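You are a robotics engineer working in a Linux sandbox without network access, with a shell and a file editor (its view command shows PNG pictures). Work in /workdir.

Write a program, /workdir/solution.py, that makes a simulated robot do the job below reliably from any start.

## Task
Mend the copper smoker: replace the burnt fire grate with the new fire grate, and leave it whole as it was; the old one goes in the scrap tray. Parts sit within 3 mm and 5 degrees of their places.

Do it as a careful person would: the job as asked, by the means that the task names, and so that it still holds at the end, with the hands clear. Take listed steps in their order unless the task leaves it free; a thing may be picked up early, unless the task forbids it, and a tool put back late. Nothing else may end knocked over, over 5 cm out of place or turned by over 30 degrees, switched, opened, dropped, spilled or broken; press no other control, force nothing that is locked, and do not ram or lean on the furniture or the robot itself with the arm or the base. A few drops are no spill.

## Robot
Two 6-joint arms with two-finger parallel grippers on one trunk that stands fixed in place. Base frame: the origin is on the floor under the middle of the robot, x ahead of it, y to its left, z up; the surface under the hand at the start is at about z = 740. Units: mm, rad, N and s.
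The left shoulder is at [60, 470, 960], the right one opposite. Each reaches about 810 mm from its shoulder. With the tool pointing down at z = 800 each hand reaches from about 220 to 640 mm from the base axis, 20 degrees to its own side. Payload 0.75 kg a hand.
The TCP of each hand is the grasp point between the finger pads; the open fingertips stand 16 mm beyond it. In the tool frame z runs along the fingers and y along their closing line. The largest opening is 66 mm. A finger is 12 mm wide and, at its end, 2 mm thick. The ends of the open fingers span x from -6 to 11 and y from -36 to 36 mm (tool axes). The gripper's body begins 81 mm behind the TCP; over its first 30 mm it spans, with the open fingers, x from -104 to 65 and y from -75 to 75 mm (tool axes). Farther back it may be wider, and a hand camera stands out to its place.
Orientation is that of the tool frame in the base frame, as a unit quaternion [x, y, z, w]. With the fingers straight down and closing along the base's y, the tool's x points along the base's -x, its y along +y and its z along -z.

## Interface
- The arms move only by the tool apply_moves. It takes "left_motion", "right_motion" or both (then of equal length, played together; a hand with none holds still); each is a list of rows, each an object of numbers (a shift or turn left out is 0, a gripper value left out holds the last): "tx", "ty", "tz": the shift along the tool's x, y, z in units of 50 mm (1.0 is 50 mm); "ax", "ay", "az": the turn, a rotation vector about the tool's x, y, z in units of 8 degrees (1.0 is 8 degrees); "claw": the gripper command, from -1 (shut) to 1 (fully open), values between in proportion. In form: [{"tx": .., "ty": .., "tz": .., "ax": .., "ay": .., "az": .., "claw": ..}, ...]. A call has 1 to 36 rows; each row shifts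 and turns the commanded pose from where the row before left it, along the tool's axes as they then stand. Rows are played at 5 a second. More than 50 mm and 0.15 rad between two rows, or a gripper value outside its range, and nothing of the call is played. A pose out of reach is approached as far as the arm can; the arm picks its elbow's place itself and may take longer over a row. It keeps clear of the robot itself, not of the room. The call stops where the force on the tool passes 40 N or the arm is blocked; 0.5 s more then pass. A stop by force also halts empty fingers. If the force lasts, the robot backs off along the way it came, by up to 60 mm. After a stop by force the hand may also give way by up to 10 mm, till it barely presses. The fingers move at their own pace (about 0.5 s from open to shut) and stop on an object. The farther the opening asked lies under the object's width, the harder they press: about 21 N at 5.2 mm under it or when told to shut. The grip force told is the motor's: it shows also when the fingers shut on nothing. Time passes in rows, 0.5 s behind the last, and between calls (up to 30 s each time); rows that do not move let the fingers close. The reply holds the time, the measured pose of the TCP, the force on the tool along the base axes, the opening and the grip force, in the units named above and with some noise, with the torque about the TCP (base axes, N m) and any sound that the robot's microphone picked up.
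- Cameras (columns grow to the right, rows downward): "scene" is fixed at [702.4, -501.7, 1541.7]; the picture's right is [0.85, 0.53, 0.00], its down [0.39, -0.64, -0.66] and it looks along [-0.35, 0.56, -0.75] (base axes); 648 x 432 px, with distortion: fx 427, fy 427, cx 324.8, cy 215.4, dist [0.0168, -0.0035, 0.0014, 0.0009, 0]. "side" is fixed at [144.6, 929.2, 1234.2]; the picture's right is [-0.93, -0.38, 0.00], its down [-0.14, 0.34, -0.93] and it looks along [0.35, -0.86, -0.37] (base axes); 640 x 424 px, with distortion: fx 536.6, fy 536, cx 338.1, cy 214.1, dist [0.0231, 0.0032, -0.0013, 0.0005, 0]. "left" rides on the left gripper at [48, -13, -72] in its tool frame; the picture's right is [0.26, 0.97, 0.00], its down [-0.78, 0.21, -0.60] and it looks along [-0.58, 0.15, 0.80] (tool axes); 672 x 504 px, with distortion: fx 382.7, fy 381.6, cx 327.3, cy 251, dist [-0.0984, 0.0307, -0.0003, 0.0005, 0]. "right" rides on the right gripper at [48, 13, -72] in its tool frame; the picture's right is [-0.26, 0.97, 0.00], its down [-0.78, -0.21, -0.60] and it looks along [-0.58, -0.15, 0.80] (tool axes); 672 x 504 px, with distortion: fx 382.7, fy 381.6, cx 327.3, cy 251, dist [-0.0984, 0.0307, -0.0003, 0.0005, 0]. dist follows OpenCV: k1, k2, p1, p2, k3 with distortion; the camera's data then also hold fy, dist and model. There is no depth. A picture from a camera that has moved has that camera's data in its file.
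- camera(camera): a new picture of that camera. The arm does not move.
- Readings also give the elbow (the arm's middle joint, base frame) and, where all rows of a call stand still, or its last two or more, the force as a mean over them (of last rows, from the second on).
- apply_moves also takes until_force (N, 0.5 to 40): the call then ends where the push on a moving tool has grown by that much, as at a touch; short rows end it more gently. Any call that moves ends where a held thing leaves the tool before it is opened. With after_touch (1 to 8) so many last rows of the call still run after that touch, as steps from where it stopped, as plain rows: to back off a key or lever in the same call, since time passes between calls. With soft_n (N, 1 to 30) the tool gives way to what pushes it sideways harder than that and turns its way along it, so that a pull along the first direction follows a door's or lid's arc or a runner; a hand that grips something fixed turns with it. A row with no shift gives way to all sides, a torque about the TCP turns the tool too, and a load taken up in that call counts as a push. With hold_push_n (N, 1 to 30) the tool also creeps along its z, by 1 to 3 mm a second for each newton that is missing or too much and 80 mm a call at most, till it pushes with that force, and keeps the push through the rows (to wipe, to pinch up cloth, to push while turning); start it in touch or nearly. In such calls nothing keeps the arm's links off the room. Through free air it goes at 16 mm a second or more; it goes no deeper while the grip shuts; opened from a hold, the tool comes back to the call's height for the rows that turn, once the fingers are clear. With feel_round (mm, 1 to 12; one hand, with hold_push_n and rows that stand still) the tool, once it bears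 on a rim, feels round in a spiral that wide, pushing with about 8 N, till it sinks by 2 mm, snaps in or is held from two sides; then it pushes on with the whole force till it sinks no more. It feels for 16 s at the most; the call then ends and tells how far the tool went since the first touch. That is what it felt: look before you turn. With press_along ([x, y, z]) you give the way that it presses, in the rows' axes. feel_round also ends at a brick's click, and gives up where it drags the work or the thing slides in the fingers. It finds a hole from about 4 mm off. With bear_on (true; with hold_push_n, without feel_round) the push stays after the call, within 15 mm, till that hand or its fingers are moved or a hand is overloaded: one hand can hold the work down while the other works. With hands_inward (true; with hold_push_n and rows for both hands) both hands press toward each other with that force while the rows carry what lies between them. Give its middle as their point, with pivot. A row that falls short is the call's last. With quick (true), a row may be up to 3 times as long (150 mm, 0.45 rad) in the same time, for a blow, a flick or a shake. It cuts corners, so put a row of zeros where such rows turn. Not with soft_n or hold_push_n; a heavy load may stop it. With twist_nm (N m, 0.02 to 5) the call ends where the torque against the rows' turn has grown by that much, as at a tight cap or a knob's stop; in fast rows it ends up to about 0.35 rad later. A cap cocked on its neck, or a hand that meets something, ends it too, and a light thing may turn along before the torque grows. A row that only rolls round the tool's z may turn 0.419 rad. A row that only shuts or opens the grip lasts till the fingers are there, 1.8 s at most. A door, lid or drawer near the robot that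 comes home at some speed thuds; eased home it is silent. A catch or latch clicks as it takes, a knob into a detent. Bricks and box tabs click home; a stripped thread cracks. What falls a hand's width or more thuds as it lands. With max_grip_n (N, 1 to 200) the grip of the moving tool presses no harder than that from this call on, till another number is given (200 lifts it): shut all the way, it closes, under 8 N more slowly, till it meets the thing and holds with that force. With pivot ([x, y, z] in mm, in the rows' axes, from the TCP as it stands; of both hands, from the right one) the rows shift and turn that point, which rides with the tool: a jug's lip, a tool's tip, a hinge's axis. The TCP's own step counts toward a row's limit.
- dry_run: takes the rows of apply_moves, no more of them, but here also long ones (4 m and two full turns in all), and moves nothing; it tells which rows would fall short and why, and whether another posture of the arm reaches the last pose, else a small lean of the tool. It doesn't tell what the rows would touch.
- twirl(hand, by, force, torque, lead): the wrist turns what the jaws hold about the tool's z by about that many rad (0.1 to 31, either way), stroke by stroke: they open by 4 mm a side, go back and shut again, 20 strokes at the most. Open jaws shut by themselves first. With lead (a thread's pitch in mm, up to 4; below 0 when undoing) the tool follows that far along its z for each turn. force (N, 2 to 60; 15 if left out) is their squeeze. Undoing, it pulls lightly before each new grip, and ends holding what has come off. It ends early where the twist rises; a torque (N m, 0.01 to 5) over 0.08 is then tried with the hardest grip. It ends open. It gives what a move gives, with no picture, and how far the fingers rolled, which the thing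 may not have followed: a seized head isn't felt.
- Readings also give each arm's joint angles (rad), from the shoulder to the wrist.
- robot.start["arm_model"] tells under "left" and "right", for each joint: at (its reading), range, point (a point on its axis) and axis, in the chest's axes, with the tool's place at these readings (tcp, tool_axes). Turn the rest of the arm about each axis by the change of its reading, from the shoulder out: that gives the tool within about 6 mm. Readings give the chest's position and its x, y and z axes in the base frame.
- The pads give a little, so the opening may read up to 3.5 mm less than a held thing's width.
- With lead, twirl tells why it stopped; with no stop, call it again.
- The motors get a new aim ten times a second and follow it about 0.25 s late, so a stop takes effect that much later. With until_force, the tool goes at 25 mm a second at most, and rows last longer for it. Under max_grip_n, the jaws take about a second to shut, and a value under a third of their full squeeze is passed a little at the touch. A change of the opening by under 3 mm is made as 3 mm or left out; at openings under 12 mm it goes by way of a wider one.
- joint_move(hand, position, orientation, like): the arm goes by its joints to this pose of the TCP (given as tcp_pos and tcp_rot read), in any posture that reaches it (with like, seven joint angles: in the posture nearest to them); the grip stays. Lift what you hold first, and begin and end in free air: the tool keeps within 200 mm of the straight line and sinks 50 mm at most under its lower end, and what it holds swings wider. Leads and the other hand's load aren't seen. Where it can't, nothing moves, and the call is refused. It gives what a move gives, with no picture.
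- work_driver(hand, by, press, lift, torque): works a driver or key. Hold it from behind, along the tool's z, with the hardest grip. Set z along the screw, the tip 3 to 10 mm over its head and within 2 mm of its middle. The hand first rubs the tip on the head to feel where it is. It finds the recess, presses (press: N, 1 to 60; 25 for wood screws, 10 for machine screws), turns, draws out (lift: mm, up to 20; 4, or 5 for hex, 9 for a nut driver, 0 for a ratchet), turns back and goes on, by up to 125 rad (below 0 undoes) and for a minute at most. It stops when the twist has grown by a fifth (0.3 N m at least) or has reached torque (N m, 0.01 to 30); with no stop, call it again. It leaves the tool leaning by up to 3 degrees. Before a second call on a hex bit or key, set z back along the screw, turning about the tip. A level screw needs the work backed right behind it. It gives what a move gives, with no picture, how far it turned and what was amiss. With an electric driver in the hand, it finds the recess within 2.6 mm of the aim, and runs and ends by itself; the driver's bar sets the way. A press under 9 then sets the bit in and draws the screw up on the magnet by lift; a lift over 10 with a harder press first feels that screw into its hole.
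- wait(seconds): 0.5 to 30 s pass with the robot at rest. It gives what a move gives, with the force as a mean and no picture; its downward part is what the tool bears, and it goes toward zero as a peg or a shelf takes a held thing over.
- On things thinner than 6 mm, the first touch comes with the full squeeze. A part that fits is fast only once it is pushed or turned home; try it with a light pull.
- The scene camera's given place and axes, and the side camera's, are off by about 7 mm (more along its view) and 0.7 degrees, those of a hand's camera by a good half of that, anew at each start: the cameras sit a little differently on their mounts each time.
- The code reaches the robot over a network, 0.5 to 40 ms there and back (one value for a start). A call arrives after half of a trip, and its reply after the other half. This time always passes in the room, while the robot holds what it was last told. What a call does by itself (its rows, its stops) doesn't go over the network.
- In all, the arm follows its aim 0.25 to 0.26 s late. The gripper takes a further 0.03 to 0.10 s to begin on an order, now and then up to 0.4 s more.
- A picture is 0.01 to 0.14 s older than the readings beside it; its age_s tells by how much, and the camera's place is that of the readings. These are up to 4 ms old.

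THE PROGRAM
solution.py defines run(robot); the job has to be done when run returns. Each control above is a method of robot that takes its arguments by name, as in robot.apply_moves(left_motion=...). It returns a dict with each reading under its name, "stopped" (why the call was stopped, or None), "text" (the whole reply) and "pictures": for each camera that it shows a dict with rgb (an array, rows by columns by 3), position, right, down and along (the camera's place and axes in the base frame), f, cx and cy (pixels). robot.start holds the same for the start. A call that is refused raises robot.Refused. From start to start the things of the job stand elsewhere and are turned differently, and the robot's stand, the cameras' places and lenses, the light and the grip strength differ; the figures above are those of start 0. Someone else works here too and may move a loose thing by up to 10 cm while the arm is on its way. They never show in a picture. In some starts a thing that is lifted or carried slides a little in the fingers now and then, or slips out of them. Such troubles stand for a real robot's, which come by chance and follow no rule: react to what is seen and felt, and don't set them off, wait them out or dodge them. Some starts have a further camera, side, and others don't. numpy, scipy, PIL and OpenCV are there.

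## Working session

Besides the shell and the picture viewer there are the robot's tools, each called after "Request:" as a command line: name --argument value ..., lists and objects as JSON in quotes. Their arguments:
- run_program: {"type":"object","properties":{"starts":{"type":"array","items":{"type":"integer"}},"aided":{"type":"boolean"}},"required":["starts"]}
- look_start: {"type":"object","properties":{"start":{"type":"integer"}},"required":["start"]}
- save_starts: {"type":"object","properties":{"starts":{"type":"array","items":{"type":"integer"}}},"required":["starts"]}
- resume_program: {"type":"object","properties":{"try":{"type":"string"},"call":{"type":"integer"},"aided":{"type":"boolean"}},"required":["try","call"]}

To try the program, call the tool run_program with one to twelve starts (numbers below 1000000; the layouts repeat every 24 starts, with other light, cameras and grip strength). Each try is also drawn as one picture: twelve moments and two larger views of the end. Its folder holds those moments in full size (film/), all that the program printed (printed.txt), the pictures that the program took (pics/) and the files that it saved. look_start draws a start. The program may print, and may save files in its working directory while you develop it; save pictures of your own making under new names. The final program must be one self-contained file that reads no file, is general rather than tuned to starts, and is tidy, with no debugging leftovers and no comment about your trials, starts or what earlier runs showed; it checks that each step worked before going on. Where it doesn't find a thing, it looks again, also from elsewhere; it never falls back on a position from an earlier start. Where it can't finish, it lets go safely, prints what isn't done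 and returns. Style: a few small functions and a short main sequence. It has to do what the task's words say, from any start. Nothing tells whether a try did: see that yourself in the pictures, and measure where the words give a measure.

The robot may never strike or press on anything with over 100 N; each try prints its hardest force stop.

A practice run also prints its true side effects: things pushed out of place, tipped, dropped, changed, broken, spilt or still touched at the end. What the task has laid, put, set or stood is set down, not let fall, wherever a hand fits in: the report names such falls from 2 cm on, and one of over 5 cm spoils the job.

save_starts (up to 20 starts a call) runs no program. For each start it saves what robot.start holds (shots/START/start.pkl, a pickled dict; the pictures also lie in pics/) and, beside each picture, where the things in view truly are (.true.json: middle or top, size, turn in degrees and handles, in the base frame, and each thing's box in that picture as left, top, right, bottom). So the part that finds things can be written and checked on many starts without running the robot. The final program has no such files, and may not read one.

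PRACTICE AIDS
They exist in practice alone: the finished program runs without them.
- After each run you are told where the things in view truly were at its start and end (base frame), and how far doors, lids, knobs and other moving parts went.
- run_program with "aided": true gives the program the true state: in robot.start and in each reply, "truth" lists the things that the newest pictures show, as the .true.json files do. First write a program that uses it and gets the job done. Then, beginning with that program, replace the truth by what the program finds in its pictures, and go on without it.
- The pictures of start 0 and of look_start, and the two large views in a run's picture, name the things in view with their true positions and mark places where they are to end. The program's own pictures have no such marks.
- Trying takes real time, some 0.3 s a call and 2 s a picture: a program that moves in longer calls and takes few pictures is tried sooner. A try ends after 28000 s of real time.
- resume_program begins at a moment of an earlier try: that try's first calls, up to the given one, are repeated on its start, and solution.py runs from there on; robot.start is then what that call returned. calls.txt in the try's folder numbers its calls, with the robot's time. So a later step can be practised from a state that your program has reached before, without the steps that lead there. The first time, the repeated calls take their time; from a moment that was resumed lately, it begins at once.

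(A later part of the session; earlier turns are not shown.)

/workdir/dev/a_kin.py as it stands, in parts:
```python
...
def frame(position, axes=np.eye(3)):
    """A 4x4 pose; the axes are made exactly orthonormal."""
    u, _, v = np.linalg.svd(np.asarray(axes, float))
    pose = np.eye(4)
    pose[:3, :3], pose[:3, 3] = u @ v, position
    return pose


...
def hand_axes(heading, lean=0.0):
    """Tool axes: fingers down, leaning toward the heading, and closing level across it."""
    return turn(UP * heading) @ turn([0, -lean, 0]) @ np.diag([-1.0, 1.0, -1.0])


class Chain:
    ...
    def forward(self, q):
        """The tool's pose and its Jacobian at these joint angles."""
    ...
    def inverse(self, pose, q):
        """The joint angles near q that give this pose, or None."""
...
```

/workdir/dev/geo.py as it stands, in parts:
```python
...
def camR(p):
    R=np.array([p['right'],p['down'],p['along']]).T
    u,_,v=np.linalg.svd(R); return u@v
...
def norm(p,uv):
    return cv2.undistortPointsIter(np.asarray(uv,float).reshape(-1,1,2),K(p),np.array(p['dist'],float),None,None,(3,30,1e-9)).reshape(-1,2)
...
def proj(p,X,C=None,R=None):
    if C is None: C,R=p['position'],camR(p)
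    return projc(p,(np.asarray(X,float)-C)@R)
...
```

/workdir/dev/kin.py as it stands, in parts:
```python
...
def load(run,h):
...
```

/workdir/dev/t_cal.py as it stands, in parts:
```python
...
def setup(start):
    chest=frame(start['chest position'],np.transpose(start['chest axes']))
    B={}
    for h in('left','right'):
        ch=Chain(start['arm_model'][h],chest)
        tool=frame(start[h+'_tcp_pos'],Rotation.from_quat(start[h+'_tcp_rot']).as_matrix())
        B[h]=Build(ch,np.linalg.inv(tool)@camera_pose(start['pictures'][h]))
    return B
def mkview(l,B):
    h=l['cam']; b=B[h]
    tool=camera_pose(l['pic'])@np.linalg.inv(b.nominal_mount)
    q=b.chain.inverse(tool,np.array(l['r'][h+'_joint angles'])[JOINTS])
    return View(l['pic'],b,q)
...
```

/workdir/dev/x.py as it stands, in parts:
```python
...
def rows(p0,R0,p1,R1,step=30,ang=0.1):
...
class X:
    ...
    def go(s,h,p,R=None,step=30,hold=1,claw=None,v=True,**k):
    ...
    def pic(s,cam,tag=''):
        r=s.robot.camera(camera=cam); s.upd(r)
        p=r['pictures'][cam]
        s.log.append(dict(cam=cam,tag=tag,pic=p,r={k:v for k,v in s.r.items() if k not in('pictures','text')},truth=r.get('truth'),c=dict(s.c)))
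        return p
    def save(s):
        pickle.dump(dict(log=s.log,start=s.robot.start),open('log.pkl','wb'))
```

View /workdir/v/a.png

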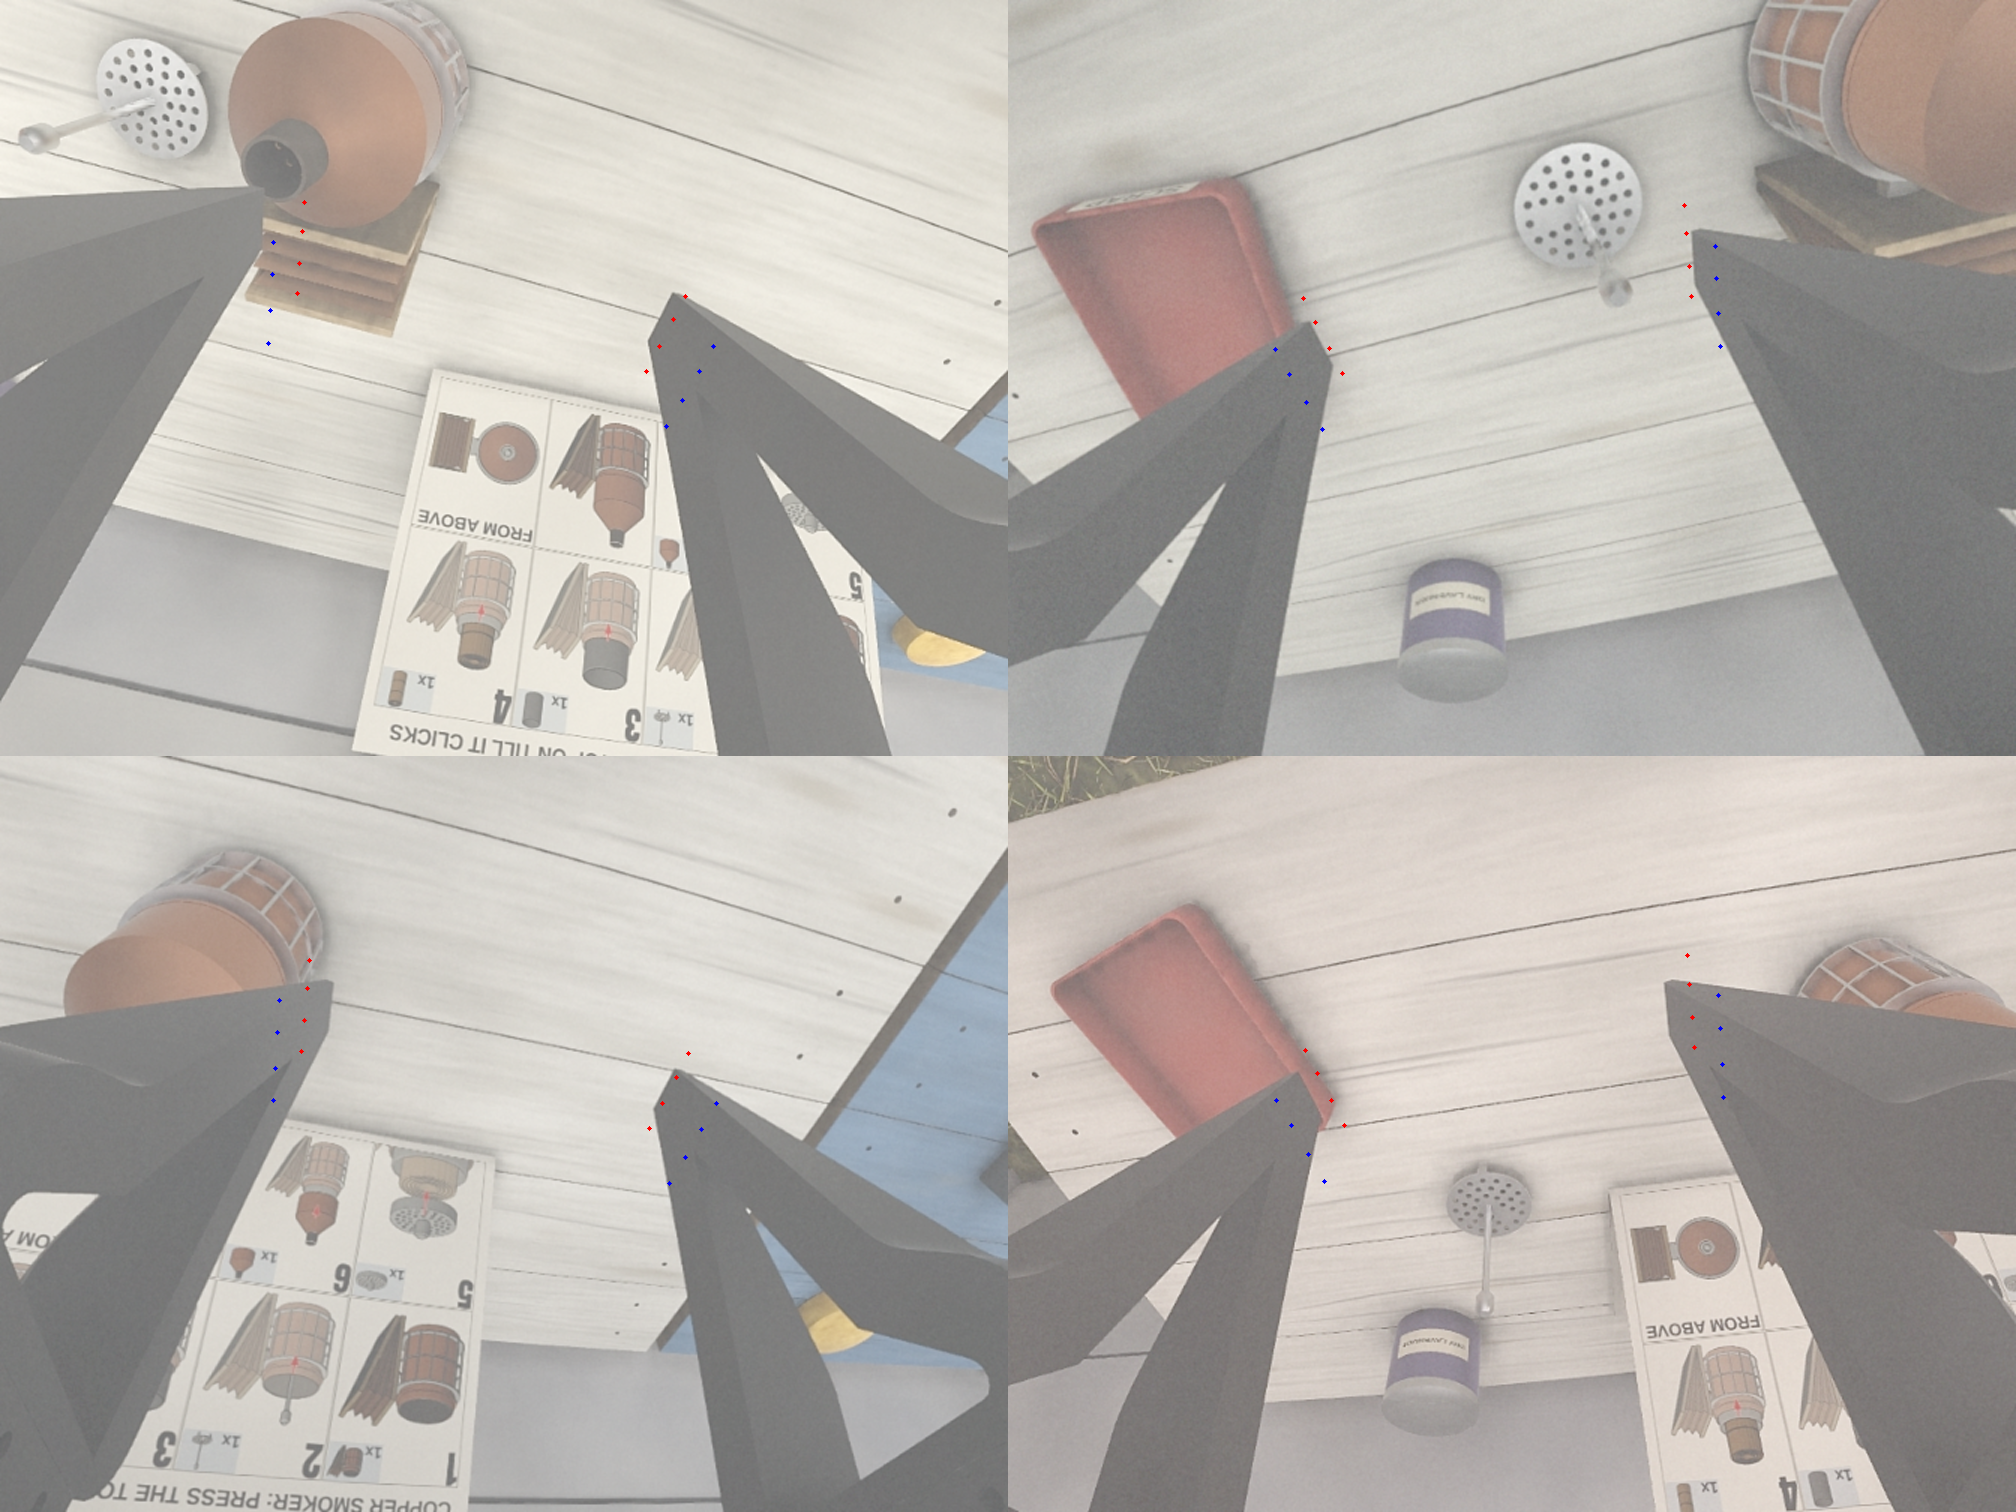

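```bash
cd /workdir/dev; cat > fing1.py <<'E'
from geo import *
from scipy.optimize import least_squares
np.set_printoptions(suppress=True,linewidth=200,precision=2)
P=[]
for s in range(40):
  d=pickle.load(open(f'../shots/{s}/start.pkl','rb'))
  for h in('left','right'):
    p=d['pictures'][h]
    tp=np.array(d[h+'_tcp_pos']); R=Rot.from_quat(d[h+'_tcp_rot']).as_matrix()
    P.append(dict(s=s,h=h,p=p,C=(p['position']-tp)@R,R=R.T@camR(p),w=d[h+'_gripper_width']))
NOM={}
for h in('left','right'):
    Cs=np.array([a['C'] for a in P if a['h']==h]); Rs=Rot.from_matrix([a['R'] for a in P if a['h']==h])
    NOM[h]=(Cs.mean(0),Rs.mean().as_matrix()); print(h,Cs.mean(0),Cs.std(0),np.degrees((Rs*Rs.mean().inv()).as_rotvec()).std(0),NOM[h][1].round(4).tolist())
print({(a['p']['f'],a['p']['cx'],a['p']['cy'],a['p']['rgb'].shape) for a in P},{a['w'] for a in P})
p=P[8]['p']; C,R=NOM['left']; C=C+[-4.2,5.8,4.5]
def ray(u,v): return R@np.r_[norm(p,[[u/1.5,v/1.5]])[0],1]
def hit(u,v,y): r=ray(u,v); return C+r*(y-C[1])/r[1]
for uv in[(263,188),(262,234),(0,700)]: print(hit(*uv,-33))
for uv in[(678,297),(648,342),(718,755)]: print(hit(*uv,33))
n1=np.cross(ray(260,186),ray(0,199)); n2=np.cross(ray(673,293),ray(1008,487))
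M=np.array([1,-1,1])
for z in(16,0,-20):
    print(np.linalg.solve([n1*M,n2,[0,0,1]],[n1@C,n2@C,z]))
pickle.dump((P,NOM),open('/tmp/fing.pkl','wb'))
E
python3 fing1.py
```

```text
left [ 48.27 -12.69 -72.75] [0.52 0.41 0.18] [0.07 0.08 0.05] [[0.256, -0.7761, -0.5763], [0.9667, 0.2052, 0.153], [-0.0005, -0.5963, 0.8028]]
right [ 48.37  12.82 -72.07] [0.41 0.32 0.41] [0.05 0.09 0.06] [[-0.2563, -0.7758, -0.5766], [0.9666, -0.2056, -0.153], [0.0002, -0.5966, 0.8025]]
{(382.7, 327.3, 251.0, (504, 672, 3))} {65.9, 66.0, 66.1}
[  8.86 -33.    16.24]
[  1.05 -33.    16.72]
[-10.47 -33.   -49.7 ]
[ 9.57 33.   11.6 ]
[-0.9  33.   13.99]
[-13.64  33.   -46.18]
[ 1.8  59.23 16.  ]
[ 4.16 69.15  0.  ]
[  7.12  81.54 -20.  ]
```

```bash
cd /workdir/dev; cat > fing2.py <<'E'
from geo import *
from scipy.optimize import least_squares
from scipy.ndimage import map_coordinates, gaussian_filter
np.set_printoptions(suppress=True,linewidth=200,precision=2)
P,NOM=pickle.load(open('/tmp/fing.pkl','rb'))
D=pickle.load(open('runs/004_start4/log.pkl','rb'))
for h in('left','right'):
    a=np.array([(l['pic']['position']-l['r'][h+'_tcp_pos'])@Rot.from_quat(l['r'][h+'_tcp_rot']).as_matrix() for l in D['log'] if l['cam']==h]); print(h,np.median(a,0),a.std(0),a[:5])
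def edges(g,a,b,w=4):
    a=np.array(a,float);b=np.array(b,float); L=np.linalg.norm(b-a); t=(b-a)/L; n=np.array([-t[1],t[0]])
    S=a+np.outer(np.arange(0,L,2),t); o=np.arange(-w,w+.01,.25)
    Q=S[:,None]+o[None,:,None]*n
    v=map_coordinates(g,[Q[...,1],Q[...,0]],order=3,mode='nearest'); d=np.abs(np.gradient(v,axis=1))
    k=d.argmax(1); ok=(d.max(1)>4)&(k>1)&(k<len(o)-2)
    return (S+o[k,None]*n)[ok]
out=[]
for a in P:
    p=a['p']; g=cv2.cvtColor(p['rgb'],cv2.COLOR_RGB2GRAY).astype(float); gs=gaussian_filter(g,.8)
    thr=(np.percentile(gs,20)+np.percentile(gs,80))/2
    m=(gs<thr).astype(np.uint8)
    m=cv2.morphologyEx(m,cv2.MORPH_OPEN,np.ones((5,5),np.uint8))
    cs=cv2.findContours(m,cv2.RETR_LIST,cv2.CHAIN_APPROX_NONE)[0]
    C,R=NOM[a['h']]; a['E']={}
    for sg in(-1,1):
        A=proj(p,[-4,33*sg,16],C,R); B=proj(p,[6,33*sg,16],C,R); best=None
        for c in cs:
            if len(c)<300: continue
            q=cv2.approxPolyDP(c,2.5,True)[:,0].astype(float)
            for q in(q,q[::-1]):
              for i in range(len(q)):
                u,v,w,x=q[i-1],q[i],q[(i+1)%len(q)],q[(i+2)%len(q)]
                if np.linalg.norm(v-A)<55 and np.linalg.norm((w-v)-(B-A))<11 and u[1]-v[1]>60 and (x[0]-w[0])*sg>60: best=(u,v,w,x)
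        if best is None: continue
        u,v,w,x=best
        def seg(a,b,s0,s1):
            L=np.linalg.norm(b-a); t=(b-a)/L; return edges(gs,a+t*s0,a+t*min(s1,L-5))
        a['E'][sg]=[seg(v,w,4,100),seg(v,u,8,200),seg(w,x,12,130)]
    if len(a['E'])==2: out.append(a)
print(len(out),sum(a['h']=='left' for a in out))
# 3D lines for the +y finger, as two end points with fixed parameter
def lines(x):
    return [([-4,33,16+x[0]],[6,33,16+x[1]]),([x[2],33+x[3],16],[x[4],33+x[5],-34]),([x[6],x[7],16],[x[8],x[9],-14])]
x0=np.array([0,0,-4,0,-10,0,6,35,14,45.])
for a in out:
    a['N']={sg:[np.c_[norm(a['p'],e),np.ones(len(e))][::2] for e in a['E'][sg]] for sg in(-1,1)}
def res1(x,e,a):
    C,R=NOM[a['h']]; C=C+e[:3]; R=Rot.from_rotvec(np.radians(e[3:])).as_matrix()@R; r=[]
    for sg in(-1,1):
        for (u,v),N in zip(lines(x),a['N'][sg]):
            n=np.cross(np.array(u)*[1,sg,1]-C,np.array(v)*[1,sg,1]-C)@R
            r.append(N@n/np.linalg.norm(n[:2])*382)
    return np.concatenate(r)
def allres(v):
    x=v[:10]; E=v[10:].reshape(-1,6)
    return np.concatenate([np.r_[res1(x,e,a),e/[4,4,4,.35,.35,.35]*2] for e,a in zip(E,out)]+[[(x[0]+x[1])*30]])
from scipy.sparse import lil_matrix
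for it in range(2):
    n=[len(res1(x0,np.zeros(6),a))+6 for a in out]; S=lil_matrix((sum(n)+1,10+6*len(out))); S[:,:10]=1; o=0
    for i,k in enumerate(n): S[o:o+k,10+6*i:16+6*i]=1; o+=k
    from scipy.optimize._numdiff import approx_derivative,group_columns
    S=S.tocsr(); G=group_columns(S)
    v=np.r_[x0,np.zeros(6*len(out))]
    for k in range(15):
        r=allres(v); J=approx_derivative(allres,v,sparsity=(S,G),abs_step=1e-4).toarray()
        w=1/(1+(r/max(1.5,20*.5**k))**2); v=v-np.linalg.solve(J.T@(J*w[:,None]),J.T@(r*w))
    x=v[:10];E=v[10:].reshape(-1,6); rm=np.array([np.sqrt(np.mean(res1(x,e,a)**2)) for e,a in zip(E,out)])
    print(lines(x.round(2)),'\n',E.mean(0),E.std(0),np.sort(rm))
    for a,e in zip(out,E):
        if a['s'] in(0,4): print(a['s'],a['h'],e)
    out=[a for a,k in zip(out,rm) if k<0.8]
E
OMP_NUM_THREADS=2 python3 fing2.py
```

```text
left [ 48.8  -12.62 -72.81] [0.17 0.25 0.17] [[ 48.68 -12.54 -72.8 ]
 [ 48.56 -13.03 -72.75]
 [ 48.8  -13.05 -73.03]
 [ 49.25 -12.65 -72.41]
 [ 48.71 -12.37 -72.53]]
right [ 48.59  12.86 -72.09] [0.15 0.25 0.15] [[ 48.72  12.6  -71.88]
 [ 48.71  12.7  -72.11]
 [ 48.58  12.65 -72.12]
 [ 48.73  13.13 -72.06]
 [ 48.81  12.6  -72.09]]
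0 0Traceback (most recent call last):
  File "/workdir/dev/fing2.py", line 65, in <module>
    w=1/(1+(r/max(1.5,20*.5**k))**2); v=v-np.linalg.solve(J.T@(J*w[:,None]),J.T@(r*w))
                                          ~~~~~~~~~~~~~~~^^^^^^^^^^^^^^^^^^^^^^^^^^^^^
    r = gufunc(a, b, signature=signature)
    raise LinAlgError("Singular matrix")
numpy.linalg.LinAlgError: Singular matrix
```

```bash
cd /workdir/dev; cat > /tmp/dbg.py <<'E'
import sys; sys.path.insert(0,'/workdir/dev')
from geo import *
from scipy.ndimage import gaussian_filter
P,NOM=pickle.load(open('/tmp/fing.pkl','rb'))
a=P[9]; p=a['p']; C,R=NOM[a['h']]
g=cv2.cvtColor(p['rgb'],cv2.COLOR_RGB2GRAY).astype(float); gs=gaussian_filter(g,.8)
thr=(np.percentile(gs,20)+np.percentile(gs,80))/2
m=(gs<thr).astype(np.uint8)
for sg in(-1,1): print(proj(p,[-4,33*sg,16],C,R),proj(p,[6,33*sg,16],C,R))
for c in cv2.findContours(m,cv2.RETR_LIST,cv2.CHAIN_APPROX_NONE)[0]:
    if len(c)>300: print(cv2.approxPolyDP(c,2.5,True)[:,0].tolist())
E
python3 /tmp/dbg.py
```

```text
[218.78915908 242.21561186] [203.54384368 213.08893713]
[454.61905379 189.07818851] [451.68820856 153.74417539]
[[671, 0], [566, 0], [562, 4], [562, 0], [534, 0], [536, 3], [561, 3], [557, 12], [554, 7], [506, 4], [507, 0], [531, 0], [501, 0], [495, 11], [487, 16], [321, 63], [483, 18], [489, 20], [487, 63], [501, 94], [493, 121], [503, 142], [510, 145], [518, 157], [512, 160], [457, 153], [457, 186], [553, 381], [515, 392], [332, 427], [329, 403], [334, 393], [331, 382], [310, 371], [275, 374], [260, 389], [265, 393], [262, 435], [277, 427], [299, 424], [320, 429], [327, 434], [322, 438], [277, 437], [261, 442], [257, 439], [178, 451], [214, 258], [214, 239], [219, 236], [213, 236], [202, 215], [194, 212], [195, 203], [191, 198], [196, 194], [189, 191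], [182, 174], [180, 156], [174, 151], [175, 144], [159, 117], [250, 85], [155, 115], [125, 116], [45, 131], [20, 146], [16, 151], [19, 162], [0, 170], [18, 164], [22, 167], [88, 279], [17, 323], [0, 307], [0, 445], [15, 441], [21, 449], [16, 451], [13, 444], [12, 450], [17, 454], [8, 460], [13, 467], [8, 470], [9, 474], [0, 475], [9, 474], [7, 482], [14, 486], [18, 484], [16, 488], [24, 490], [19, 497], [25, 495], [25, 500], [34, 503], [42, 497], [43, 502], [48, 503], [42, 493], [56, 488], [57, 483], [50, 474], [52, 471], [47, 469], [52, 462], [46, 453], [49, 450], [53, 455], [60, 455], [58, 451], [62, 449], [57, 448], [52, 453], [48, 443], [57, 444], [52, 438], [56, 435], [65, 450], [71, 433], [75, 433], [73, 438], [77, 439], [85, 431], [66, 490], [58, 491], [62, 493], [59, 497], [64, 497], [59, 503], [169, 503], [178, 458], [183, 463], [194, 464], [199, 460], [202, 464], [212, 463], [212, 469], [219, 466], [220, 472], [226, 473], [223, 478], [226, 480], [228, 475], [238, 475], [233, 470], [234, 464], [239, 471], [250, 469], [247, 465], [249, 460], [257, 464], [259, 457], [276, 466], [306, 469], [316, 474], [324, 471], [314, 472], [313, 467], [330, 470], [329, 467], [338, 466], [333, 473], [341, 476], [343, 470], [340, 467], [345, 468], [344, 463], [352, 460], [353, 454], [362, 458], [364, 452], [360, 455], [356, 452], [367, 448], [370, 451], [362, 441], [368, 443], [380, 433], [382, 438], [389, 432], [396, 433], [398, 438], [399, 433], [403, 433], [404, 439], [418, 431], [421, 436], [428, 436], [422, 440], [416, 435], [418, 441], [426, 439], [439, 445], [442, 444], [440, 437], [450, 450], [455, 451], [458, 447], [456, 456], [464, 454], [464, 458], [483, 453], [482, 460], [484, 456], [489, 457], [491, 451], [495, 455], [500, 454], [495, 450], [507, 435], [498, 437], [497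, 431], [490, 429], [491, 426], [503, 425], [494, 418], [503, 414], [505, 421], [509, 412], [519, 408], [530, 411], [533, 405], [537, 412], [534, 421], [542, 425], [544, 421], [549, 422], [552, 431], [561, 425], [572, 424], [608, 498], [605, 503], [671, 503], [671, 350], [661, 340], [671, 339], [671, 150], [591, 171], [577, 168], [580, 164], [630, 155], [639, 150], [649, 152], [655, 146], [671, 143]]
```

```bash
cd /workdir/dev; python3 - <<'E'
s=open('fing2.py').read()
a=s.index("    thr=(np"); b=s.index("    C,R=NOM[a['h']]; a['E']")
s=s[:a]+"""    cs=[]
    for fr in(.15,.25,.35):
        lo,hi=np.percentile(gs,[20,85])
        m=cv2.morphologyEx((gs<lo+fr*(hi-lo)).astype(np.uint8),cv2.MORPH_OPEN,np.ones((2,2),np.uint8))
        cs+=cv2.findContours(m,cv2.RETR_LIST,cv2.CHAIN_APPROX_NONE)[0]
"""+s[b:]
s=s.replace("if np.linalg.norm(v-A)<55 and","if np.linalg.norm(v-A)<60 and")
s=s.replace("    if len(a['E'])==2","    if 0: print(a['E'].keys())\n    if len(a['E'])==2")
open('fing2.py','w').write(s)
E
OMP_NUM_THREADS=2 python3 fing2.py | tail -n +11
```

```text
7 4
[([-4, 33, np.float64(16.07)], [6, 33, np.float64(15.93)]), ([np.float64(-5.15), np.float64(33.08), 16], [np.float64(-23.23), np.float64(38.11), -34]), ([np.float64(4.3), np.float64(37.15), 16], [np.float64(10.45), np.float64(49.91), -14])] 
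 [-1.81 -0.69 -0.57  0.13 -0.   -0.15] [3.48 2.67 6.03 0.1  0.1  0.15] [0.12 0.13 0.13 0.15 0.3  0.32 0.86]
0 left [ 0.4  -3.61  1.38  0.02 -0.08 -0.03]
0 right [ 1.39 -0.34 -5.02  0.04 -0.01 -0.21]
[([-4, 33, np.float64(16.07)], [6, 33, np.float64(15.93)]), ([np.float64(-4.3), np.float64(33.03), 16], [np.float64(-22.19), np.float64(37.99), -34]), ([np.float64(5.23), np.float64(36.54), 16], [np.float64(11.52), np.float64(48.99), -14])] 
 [-1.41 -0.19 -0.89  0.14 -0.01 -0.17] [3.6  2.6  6.47 0.09 0.11 0.15] [0.12 0.13 0.13 0.15 0.3  0.32]
0 right [ 2.14 -0.26 -5.05  0.04 -0.02 -0.14]
```

```bash
cd /workdir/dev; cat > fing3.py <<'E'
from geo import *
from scipy.ndimage import map_coordinates, gaussian_filter
from scipy.optimize._numdiff import approx_derivative,group_columns
from scipy.sparse import lil_matrix
np.set_printoptions(suppress=True,linewidth=200,precision=2)
P,NOM=pickle.load(open('/tmp/fing.pkl','rb'))
def lines(x):
    return np.array([([-4,33,16+x[0]],[6,33,16+x[1]]),([x[2],33+x[3],16],[x[4],33+x[5],-34]),([x[6],x[7],16],[x[8],x[9],-14])])
x0=np.array([0,0,-4.3,0,-22.2,5,5.2,36.5,11.5,49.])
def samples(x):
    S=[];T=[];I=[]
    for sg in(-1,1):
        for k,((u,v),t) in enumerate(zip(lines(x),(np.linspace(.15,.8,10),np.linspace(.05,.9,25),np.linspace(.1,1,25)))):
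            u=u*[1,sg,1];v=v*[1,sg,1]
            S.append(u+t[:,None]*(v-u));T.append(np.tile((v-u)/np.linalg.norm(v-u),(len(t),1)));I+= [(sg,k)]*len(t)
    return np.vstack(S),np.vstack(T),np.array(I)
def pose(a,e):
    C,R=NOM[a['h']]; return C+e[:3],Rot.from_rotvec(np.radians(e[3:])).as_matrix()@R
def pn(a,S,T,C,R):
    uv=proj(a['p'],S,C,R); d=proj(a['p'],S+T*.1,C,R)-uv; d/=np.linalg.norm(d,axis=-1,keepdims=True); return uv,d[...,::-1]*[-1,1]
def look(im,uv): return map_coordinates(im,[uv[...,1],uv[...,0]],order=1)
def res1(x,e,a):
    C,R=pose(a,e); L=lines(x); I=a['I']; m=np.c_[np.ones(len(I)),I[:,0],np.ones(len(I))]
    n=np.cross(L[I[:,1],0]*m-C,L[I[:,1],1]*m-C)@R
    return (a['N']*n).sum(1)/np.linalg.norm(n[:,:2],axis=1)*382
def extract(a,x,w):
    S,T,I=samples(x); uv,n=pn(a,S,T,*pose(a,a['e'])); o=np.arange(-w,w+.01,.25)
    v=look(a['gx'],uv[:,None]+o[:,None]*n[:,None])*n[:,:1]+look(a['gy'],uv[:,None]+o[:,None]*n[:,None])*n[:,1:]
    v=np.abs(v);k=v.argmax(1);ok=(v.max(1)>6)&(k>0)&(k<len(o)-1)
    q=(uv+o[k,None]*n)[ok]; a['N']=np.c_[norm(a['p'],q),np.ones(len(q))]; a['I']=I[ok]
S,T,I=samples(x0); g=np.arange(-12,12.1,1.5); G=np.stack(np.meshgrid(g,g,g),-1).reshape(-1,3)
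for a in P:
    gr=cv2.cvtColor(a['p']['rgb'],cv2.COLOR_RGB2GRAY).astype(float)
    a['gx']=gaussian_filter(gr,1,order=(0,1));a['gy']=gaussian_filter(gr,1,order=(1,0))
    gx=gaussian_filter(gr,3,order=(0,1));gy=gaussian_filter(gr,3,order=(1,0))
    uv,n=pn(a,S[None]-G[:,None],T,*NOM[a['h']])
    u,v=look(gx,uv),look(gy,uv)
    sc=np.clip(np.abs(u*n[...,0]+v*n[...,1])-2*np.abs(u*n[...,1]-v*n[...,0]),0,12); sc=(sc*np.where(I[:,1]==0,3,1)).mean(1)
    a['e']=np.r_[G[sc.argmax()],0,0,0]
x=x0
for w in(8,5,3,2):
    for a in P: extract(a,x,w)
    def allres(v):
        x=v[:10]; E=v[10:].reshape(-1,6)
        return np.concatenate([np.r_[res1(x,e,a),e/[4,4,4,.25,.25,.25]] for e,a in zip(E,P)]+[[(x[0]+x[1])*30]])
    n=[len(a['N'])+6 for a in P]; M=lil_matrix((sum(n)+1,10+6*len(P))); M[:,:10]=1; o=0
    for i,k in enumerate(n): M[o:o+k,10+6*i:16+6*i]=1; o+=k
    M=M.tocsr(); GG=group_columns(M); v=np.r_[x,np.concatenate([a['e'] for a in P])]
    for k in range(4):
        r=allres(v); J=approx_derivative(allres,v,sparsity=(M,GG),abs_step=1e-4)
        ww=1/(1+(r/(w/2.))**2); v=v-np.linalg.solve((J.T@J.multiply(ww[:,None])).toarray(),J.T@(r*ww))
    x=v[:10];E=v[10:].reshape(-1,6)
    for a,e in zip(P,E): a['e']=e
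    rm=np.array([np.median(np.abs(res1(x,e,a))) for e,a in zip(E,P)])
    print(lines(x).reshape(3,6),'\n',E.mean(0),E.std(0),np.sort(rm)[[0,40,70,75,78,79]],min(n))
print(E[0::2].mean(0),E[1::2].mean(0),np.abs(E).max(0))
for a in P:
    if a['s'] in(0,4): print(a['s'],a['h'],a['e'])
E
OMP_NUM_THREADS=2 python3 fing3.py
```

```text
[[ -4.    33.    16.08   6.    33.    15.92]
 [ -1.08  32.97  16.   -18.8   37.84 -34.  ]
 [  8.46  36.17  16.    14.72  48.65 -14.  ]] 
 [ 0.06  0.08 -0.06  0.   -0.    0.04] [3.71 2.61 4.7  0.33 0.21 0.4 ] [0.14 0.21 0.28 0.33 0.64 0.95] 83
[[ -4.    33.    15.09   6.    33.    16.91]
 [ -1.2   33.02  16.   -18.87  37.87 -34.  ]
 [  8.66  35.84  16.    14.89  48.32 -14.  ]] 
 [0.05 0.09 0.19 0.01 0.   0.03] [3.68 2.61 4.77 0.38 0.19 0.36] [0.15 0.21 0.25 0.28 0.63 0.66] 80
[[ -4.    33.    15.11   6.    33.    16.89]
 [ -0.94  32.96  16.   -18.5   37.74 -34.  ]
 [  8.94  35.46  16.    15.16  47.87 -14.  ]] 
 [ 0.18  0.05  0.24 -0.    0.01  0.02] [3.64 2.6  4.77 0.38 0.21 0.37] [0.15 0.21 0.25 0.25 0.5  0.54] 78
[[ -4.    33.    15.43   6.    33.    16.57]
 [ -0.63  32.97  16.   -18.16  37.72 -34.  ]
 [  9.26  35.3   16.    15.5   47.61 -14.  ]] 
 [ 0.47  0.04  0.17 -0.01  0.01  0.01] [3.66 2.58 4.78 0.4  0.21 0.38] [0.15 0.21 0.24 0.25 0.39 0.44] 74
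[ 0.26  0.05  0.74  0.05  0.   -0.03] [ 0.68  0.03 -0.4  -0.06  0.02  0.05] [ 9.36  7.21 16.35  2.82  0.72  2.55]
0 left [ 4.46 -3.32  1.36  0.25 -0.01 -0.14]
0 right [ 5.57 -0.24 -4.94  0.04  0.01 -0.09]
4 left [-3.66  5.04  5.37 -0.02 -0.14 -0.51]
4 right [ 2.3  -0.08  2.2   0.14  0.11 -0.13]
```

```bash
cd /workdir/dev; cat > hy.py <<'E'
from t_cal import *
for run in ('runs/004_start4','runs/004_start0'):
    D=pickle.load(open(run+'/log.pkl','rb')); B=setup(D['start'])
    for h,n in(('left',9),('right',4)):
        prev=None
        for l in [l for l in D['log'] if l['cam']==h][:n]:
            v=mkview(l,B); qc=B[h].chain.inverse(frame(*l['c'][h]),v.q)
            J=B[h].chain.forward(v.q)[1]; r=l['r']
            tau=J.T@np.r_[np.array(r[h+'_mean force'])/1000,r[h+'_ft_torque']]
            if prev is not None: print(h,np.degrees(qc-prev).round(0),np.degrees(qc-v.q),tau)
            prev=qc
E
python3 hy.py
```

```text
left [-15.   1. -12. -12.  12. -36.] [-0.16  0.55  0.09 -0.42 -0.27 -0.32] [-0.42  1.46  3.67  0.2   2.86 -0.01]
left [  3. -35.  58.  12. -25.   7.] [ 0.12 -1.01  0.39 -0.08 -0.38  0.2 ] [-0.24  0.02 -2.64 -0.27 -1.48 -0.07]
left [ -1.  12. -22.  -4.  23.   7.] [-0.28  0.7  -0.8  -0.27  0.58 -0.07] [-0.02  0.34  2.46  0.14  1.22 -0.04]
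left [  4.  -5.   3.   4. -12.  74.] [ 0.09 -1.24  0.19 -0.01 -0.01  0.11] [-0.09 -0.27 -3.04  0.01 -1.99 -0.03]
left [-11.   0.  -5.  -4.   7. -70.] [-0.01 -1.15  0.   -0.29 -0.37 -0.2 ] [ 0.29  1.53  0.92  0.29 -0.52  0.04]
left [ 17.  28. -37.   4.   7.  10.] [-0.08  0.14  0.21 -0.01 -0.16 -0.1 ] [-0.15  1.71  3.54 -0.11  2.61  0.  ]
left [ -6. -19.  27.   3. -11.  10.] [-0.22 -1.68  0.86 -0.06 -0.44 -0.07] [-0.04 -0.42 -3.31  0.04 -2.38 -0.03]
left [-1. -1. 10. -3. -6. -6.] [ 0.09 -1.12 -0.18 -0.48  0.02  0.19] [ 0.11 -0.01 -3.17  0.17 -2.15  0.05]
right [  7.  23. -40.   1.  24.  22.] [ 0.1   0.21  1.75  0.04 -0.7   0.12] [-0.03  0.98  2.27 -0.06  2.18 -0.01]
right [ -3.  10.  -6.  -1. -11.  49.] [ 0.03  0.37  0.81 -0.28 -0.67  0.15] [ 0.19  1.32  2.64  0.    3.   -0.01]
right [-16. -31.  42.   5. -12. -94.] [ 0.05 -1.08  0.15 -0.42  0.36 -0.09] [-0.27 -0.53 -3.87  0.11 -3.14  0.  ]
left [-15.   1. -12. -12.  12. -36.] [-0.4   0.32  0.13  0.06 -0.39 -0.18] [-0.53  1.77  4.    0.22  3.03 -0.  ]
left [  3. -35.  58.  12. -25.   7.] [-0.43 -1.22  0.53  0.43 -0.25 -0.32] [-0.08 -0.01 -2.89 -0.16 -1.68 -0.03]
left [ -1.  12. -22.  -4.  23.   7.] [-0.44  0.62 -0.53 -0.18  0.53 -0.29] [ 0.03  0.49  2.68  0.21  1.26 -0.05]
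left [  4.  -5.   3.   4. -12.  74.] [ 0.01 -1.37  0.57  0.13 -0.5   0.22] [-0.2  -0.04 -2.87 -0.05 -1.87 -0.04]
left [-11.   0.  -5.  -4.   7. -70.] [-0.36 -0.81 -0.47 -0.09  0.2  -0.45] [ 0.11  1.53  1.47  0.18 -0.15 -0.  ]
left [ 17.  28. -37.   4.   7.  10.] [ 0.02  0.22 -0.13  0.55  0.14  0.11] [-0.09  1.75  3.68 -0.06  2.76  0.  ]
left [ -6. -19.  27.   3. -11.  10.] [-0.2  -1.01 -0.51  0.59  0.42  0.16] [ 0.1  -0.51 -3.42  0.05 -2.3  -0.02]
left [-1. -1. 10. -3. -6. -6.] [-0.08 -0.99 -0.12  0.22 -0.06 -0.18] [ 0.2  -0.2  -3.34  0.16 -2.19  0.04]
right [  7.  23. -40.   1.  24.  22.] [-0.11  1.05 -0.82  0.36  0.21  0.05] [ 0.05  1.29  2.68 -0.08  2.34  0.03]
right [ -3.  11.  -6.  -1. -11.  49.] [-0.05 -1.07  3.16 -0.32 -1.61  0.42] [ 0.47  1.51  2.56  0.2   2.75 -0.06]
right [-16. -32.  43.   5. -12. -94.] [-0.1  -1.12  0.16 -0.06  0.17 -0.25] [-0.   -0.13 -3.02  0.03 -2.67  0.03]
```

```bash
cd /workdir; cat > solution.py <<'E'
import sys; sys.path.insert(0,'/workdir/dev')
from x import *
from t_cal import setup, frame, hand_axes, JOINTS, gap
def run(robot):
    x=X(robot); B=setup(robot.start); rec=[]
    H=('left','right')
    def both(T,step=30,hold=1,tag=''):
        rr={h:rows(*x.c[h],T[h][:3,3],T[h][:3,:3],step) for h in H}
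        n=max(map(len,rr.values()))+hold
        r=robot.apply_moves(**{h+'_motion':rr[h]+[{'tx':0.0}]*(n-len(rr[h])) for h in H})
        for h in H: x.c[h]=(T[h][:3,3],T[h][:3,:3])
        if 'short' in r['text'] or r['stopped']: print(r['text'])
        rec.append((tag,dict(T),{k:v for k,v in r.items() if k not in('pictures','text','truth')}))
        return r
    T={'left':frame([340,260,1040],hand_axes(-.7)),'right':frame([400,-200,950],hand_axes(.7))}
    for h in H:
        q=Rot.from_matrix(T[h][:3,:3]).as_quat()
        r=robot.joint_move(hand=h,position=T[h][:3,3].tolist(),orientation=q.tolist()); print(r['text'][:900])
        x.c[h]=(T[h][:3,3],T[h][:3,:3])
    both(T,tag='jm'); both(T,tag='jm')
    q0={h:B[h].chain.inverse(T[h],B[h].chain.at) for h in H}
    # all joints together, small steps up and down
    a=0
    for d in [2,.2,.2,.2]+[-.15]*18+[.15]*18+[-3,3,-3,1.5,-.5]:
        a+=d
        both({h:B[h].chain.forward(q0[h]+np.radians(a))[0] for h in H},step=5,tag='j')
    rng=np.random.default_rng(0)
    for i in range(50):
        s=rng.choice([3,10,30])
        T={'left':frame(np.array([340,260,1040])+rng.uniform(-1,1,3)*s,hand_axes(-.7)),'right':frame(np.array([400,-200,950])+rng.uniform(-1,1,3)*s,hand_axes(.7))}
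        both(T,step=rng.choice([4,10]),tag='r')
    T['right']=frame([330,-20,790],hand_axes(1.0)); T['left']=frame([340,400,900],hand_axes(-.2))
    T['right']=frame([330,-100,790],hand_axes(1.0))
    both(T,step=15,tag='low')
    pickle.dump((robot.start,rec),open('rec.pkl','wb'))
    p,R=x.c['left']
    x.go('left',[340,400,790],step=10)
    r=x.go('left',[340,400,720],step=3,until_force=5); print(r['text'])
    for i in range(2): x.go('left',[340,400,720])
    for i in range(3): x.go('left',[340,400,725+5*i])
    x.go('left',[340,400,760])
    r=x.go('left',[340,400,700],step=3,until_force=15); print(r['text'][:300])
    for i in range(2): x.go('left',[340,400,700])
    x.go('left',[340,400,740])
    for c in(0.5,0,-0.5,-0.8,-1,1): x.go('left',[340,400,740],claw=c,hold=3); x.pic('left')
    x.save()
E
```

```text
(no output)
```

Request:
run_program --starts '[4]' --aided true

```text
start 4: the program ran to its end; ended at 163 s after 124 calls; force stops 0; side effects: none; picture: runs/005_start4/film.png
truly, at the start (base frame, mm): copper smoker middle [406.0, 158.0, 807.0], turned 0.0 degrees; new fire grate middle [424.0, -2.0, 810.0], turned 3.0 degrees; fuel cartridge middle [373.0, 158.0, 829.0], turned 0.0 degrees; spark screen middle [373.0, 158.0, 898.0], turned 0.0 degrees; smoker funnel top middle [373.0, 158.0, 905.0], turned 0.0 degrees; scrap tray top [434.0, -273.0, 744.0], turned -98.0 degrees; scrap tray middle [434.0, -273.0, 757.0], turned -98.0 degrees
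truly, at the end (base frame, mm): copper smoker middle [406.0, 158.0, 807.0], turned 0.0 degrees; new fire grate middle [424.0, -2.0, 810.0], turned 3.0 degrees; smoker funnel top middle [373.0, 158.0, 905.0], turned 0.0 degrees; scrap tray top [434.0, -273.0, 744.0], turned -98.0 degrees; scrap tray middle [434.0, -273.0, 757.0], turned -98.0 degrees; smoker leaflet middle [676.0, 450.0, 873.0], turned -86.0 degrees
 on the row's line, as far along as the tool got
left cmd [340. 400. 720.] err [ 0.6 -0.7 36.8] [0.14 0.22 0.09] None F [-0.8, 1.4, 0.6] [-1.33, 0.39, 1.66] w 66.0 0.0 141.9 {}
left cmd [340. 400. 720.] err [ 0.6 -0.8 36.9] [0.14 0.22 0.09] None F [-1.2, 0.4, -0.5] [-1.77, 0.41, 0.2] w 66.0 0.1 142.8 {}
left cmd [340. 400. 725.] err [-2.6  0.1 31.9] [0.35 1.23 0.09] None F [0.6, -0.2, -6.1] None w 66.0 0.2 143.8 {}
left cmd [340. 400. 730.] err [-2.3 -0.3 31.6] [0.34 1.12 0.09] None F [3.1, -0.5, -8.6] None w 66.0 0.0 144.7 {}
left cmd [340. 400. 735.] err [-2.6 -0.1 31.3] [0.35 1.23 0.09] None F [3.2, 0.5, -6.3] None w 66.0 0.1 145.6 {}
left cmd [340. 400. 760.] err [-4.8  0.4 30.1] [0.39 1.57 0.09] None F [-0.9, -0.7, -6.9] None w 66.0 0.1 146.5 {}
left cmd [340. 400. 700.] err [ 1.8 -1.4 56.7] [0.13 0.1  0.21] stopped in row 17 (left hand): the force on the tool changed by as much as was asked; the commanded pose now lies on the row's line, as far along as the tool got F [0.2, -1.7, 2.8] None w 65.8 0.2 150.4 {}
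clock: 150.4
left_tcp_pos: [341.8, 398.6, 756.7]
left_tcp_rot: [0.098, 0.995, 0.001, -0.001]
left_ft_force: [0.2, -1.7, 2.8]
left_ft_torque: [0.15, -0.24, 0.08]
left_gripper_width: 65.8
left_grasp_force: 0.2
left_joint angles: [0.25, 0.335, 0.0, 2.335, -0.003, 0.475, 0.056]
left_elbow: [209.9, 432.0
left cmd [340. 400. 700.] err [ 1.8 -1.4 56.8] [0.13 0.1  0.21] None F [1.0, -0.8, 1.2] [-0.24, -1.07, 2.0] w 65.8 0.1 151.4 {}
left cmd [340. 400. 700.] err [ 1.7 -1.5 56.8] [0.13 0.1  0.21] None F [0.1, -0.9, 1.4] [0.22, -1.27, 1.12] w 65.8 0.1 152.3 {}
left cmd [340. 400. 740.] err [-3.6  0.1 49. ] [0.48 1.33 0.09] None F [-0.3, -0.1, -7.2] None w 66.0 0.0 153.4 {}
left cmd [340. 400. 740.] err [-3.6 -0.2 49.7] [0.37 1.35 0.21] None F [-1.6, 0.7, -6.0] [-1.32, 0.29, -7.1] w 50.0 0.0 154.9 {}
left cmd [340. 400. 740.] err [-3.5 -0.4 50. ] [ 0.38  1.46 -0.25] None F [-0.4, -1.2, -7.8] [-0.3, -0.6, -6.95] w 33.0 0.1 156.7 {}
left cmd [340. 400. 740.] err [-3.  -0.6 50.1] [ 0.25  1.36 -0.36] None F [-0.1, -1.7, -5.7] [-0.08, -0.6, -5.95] w 17.0 0.1 158.2 {}
left cmd [340. 400. 740.] err [-2.6 -0.8 50.3] [ 0.13  1.25 -0.25] None F [-0.2, -0.4, -5.7] [-0.14, -0.77, -5.69] w 6.0 0.0 159.8 {}
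left cmd [340. 400. 740.] err [-2.5 -0.7 50.7] [ 0.13  1.25 -0.36] None F [1.7, -1.5, -6.4] [1.71, -1.09, -5.82] w 0.0 25.7 161.1 {}
left cmd [340. 400. 740.] err [-3.   0.4 51.2] [ 0.27  1.58 -0.47] None F [-1.9, 1.1, -5.3] [-0.41, -0.25, -5.97] w 66.0 0.1 162.8 {}
```

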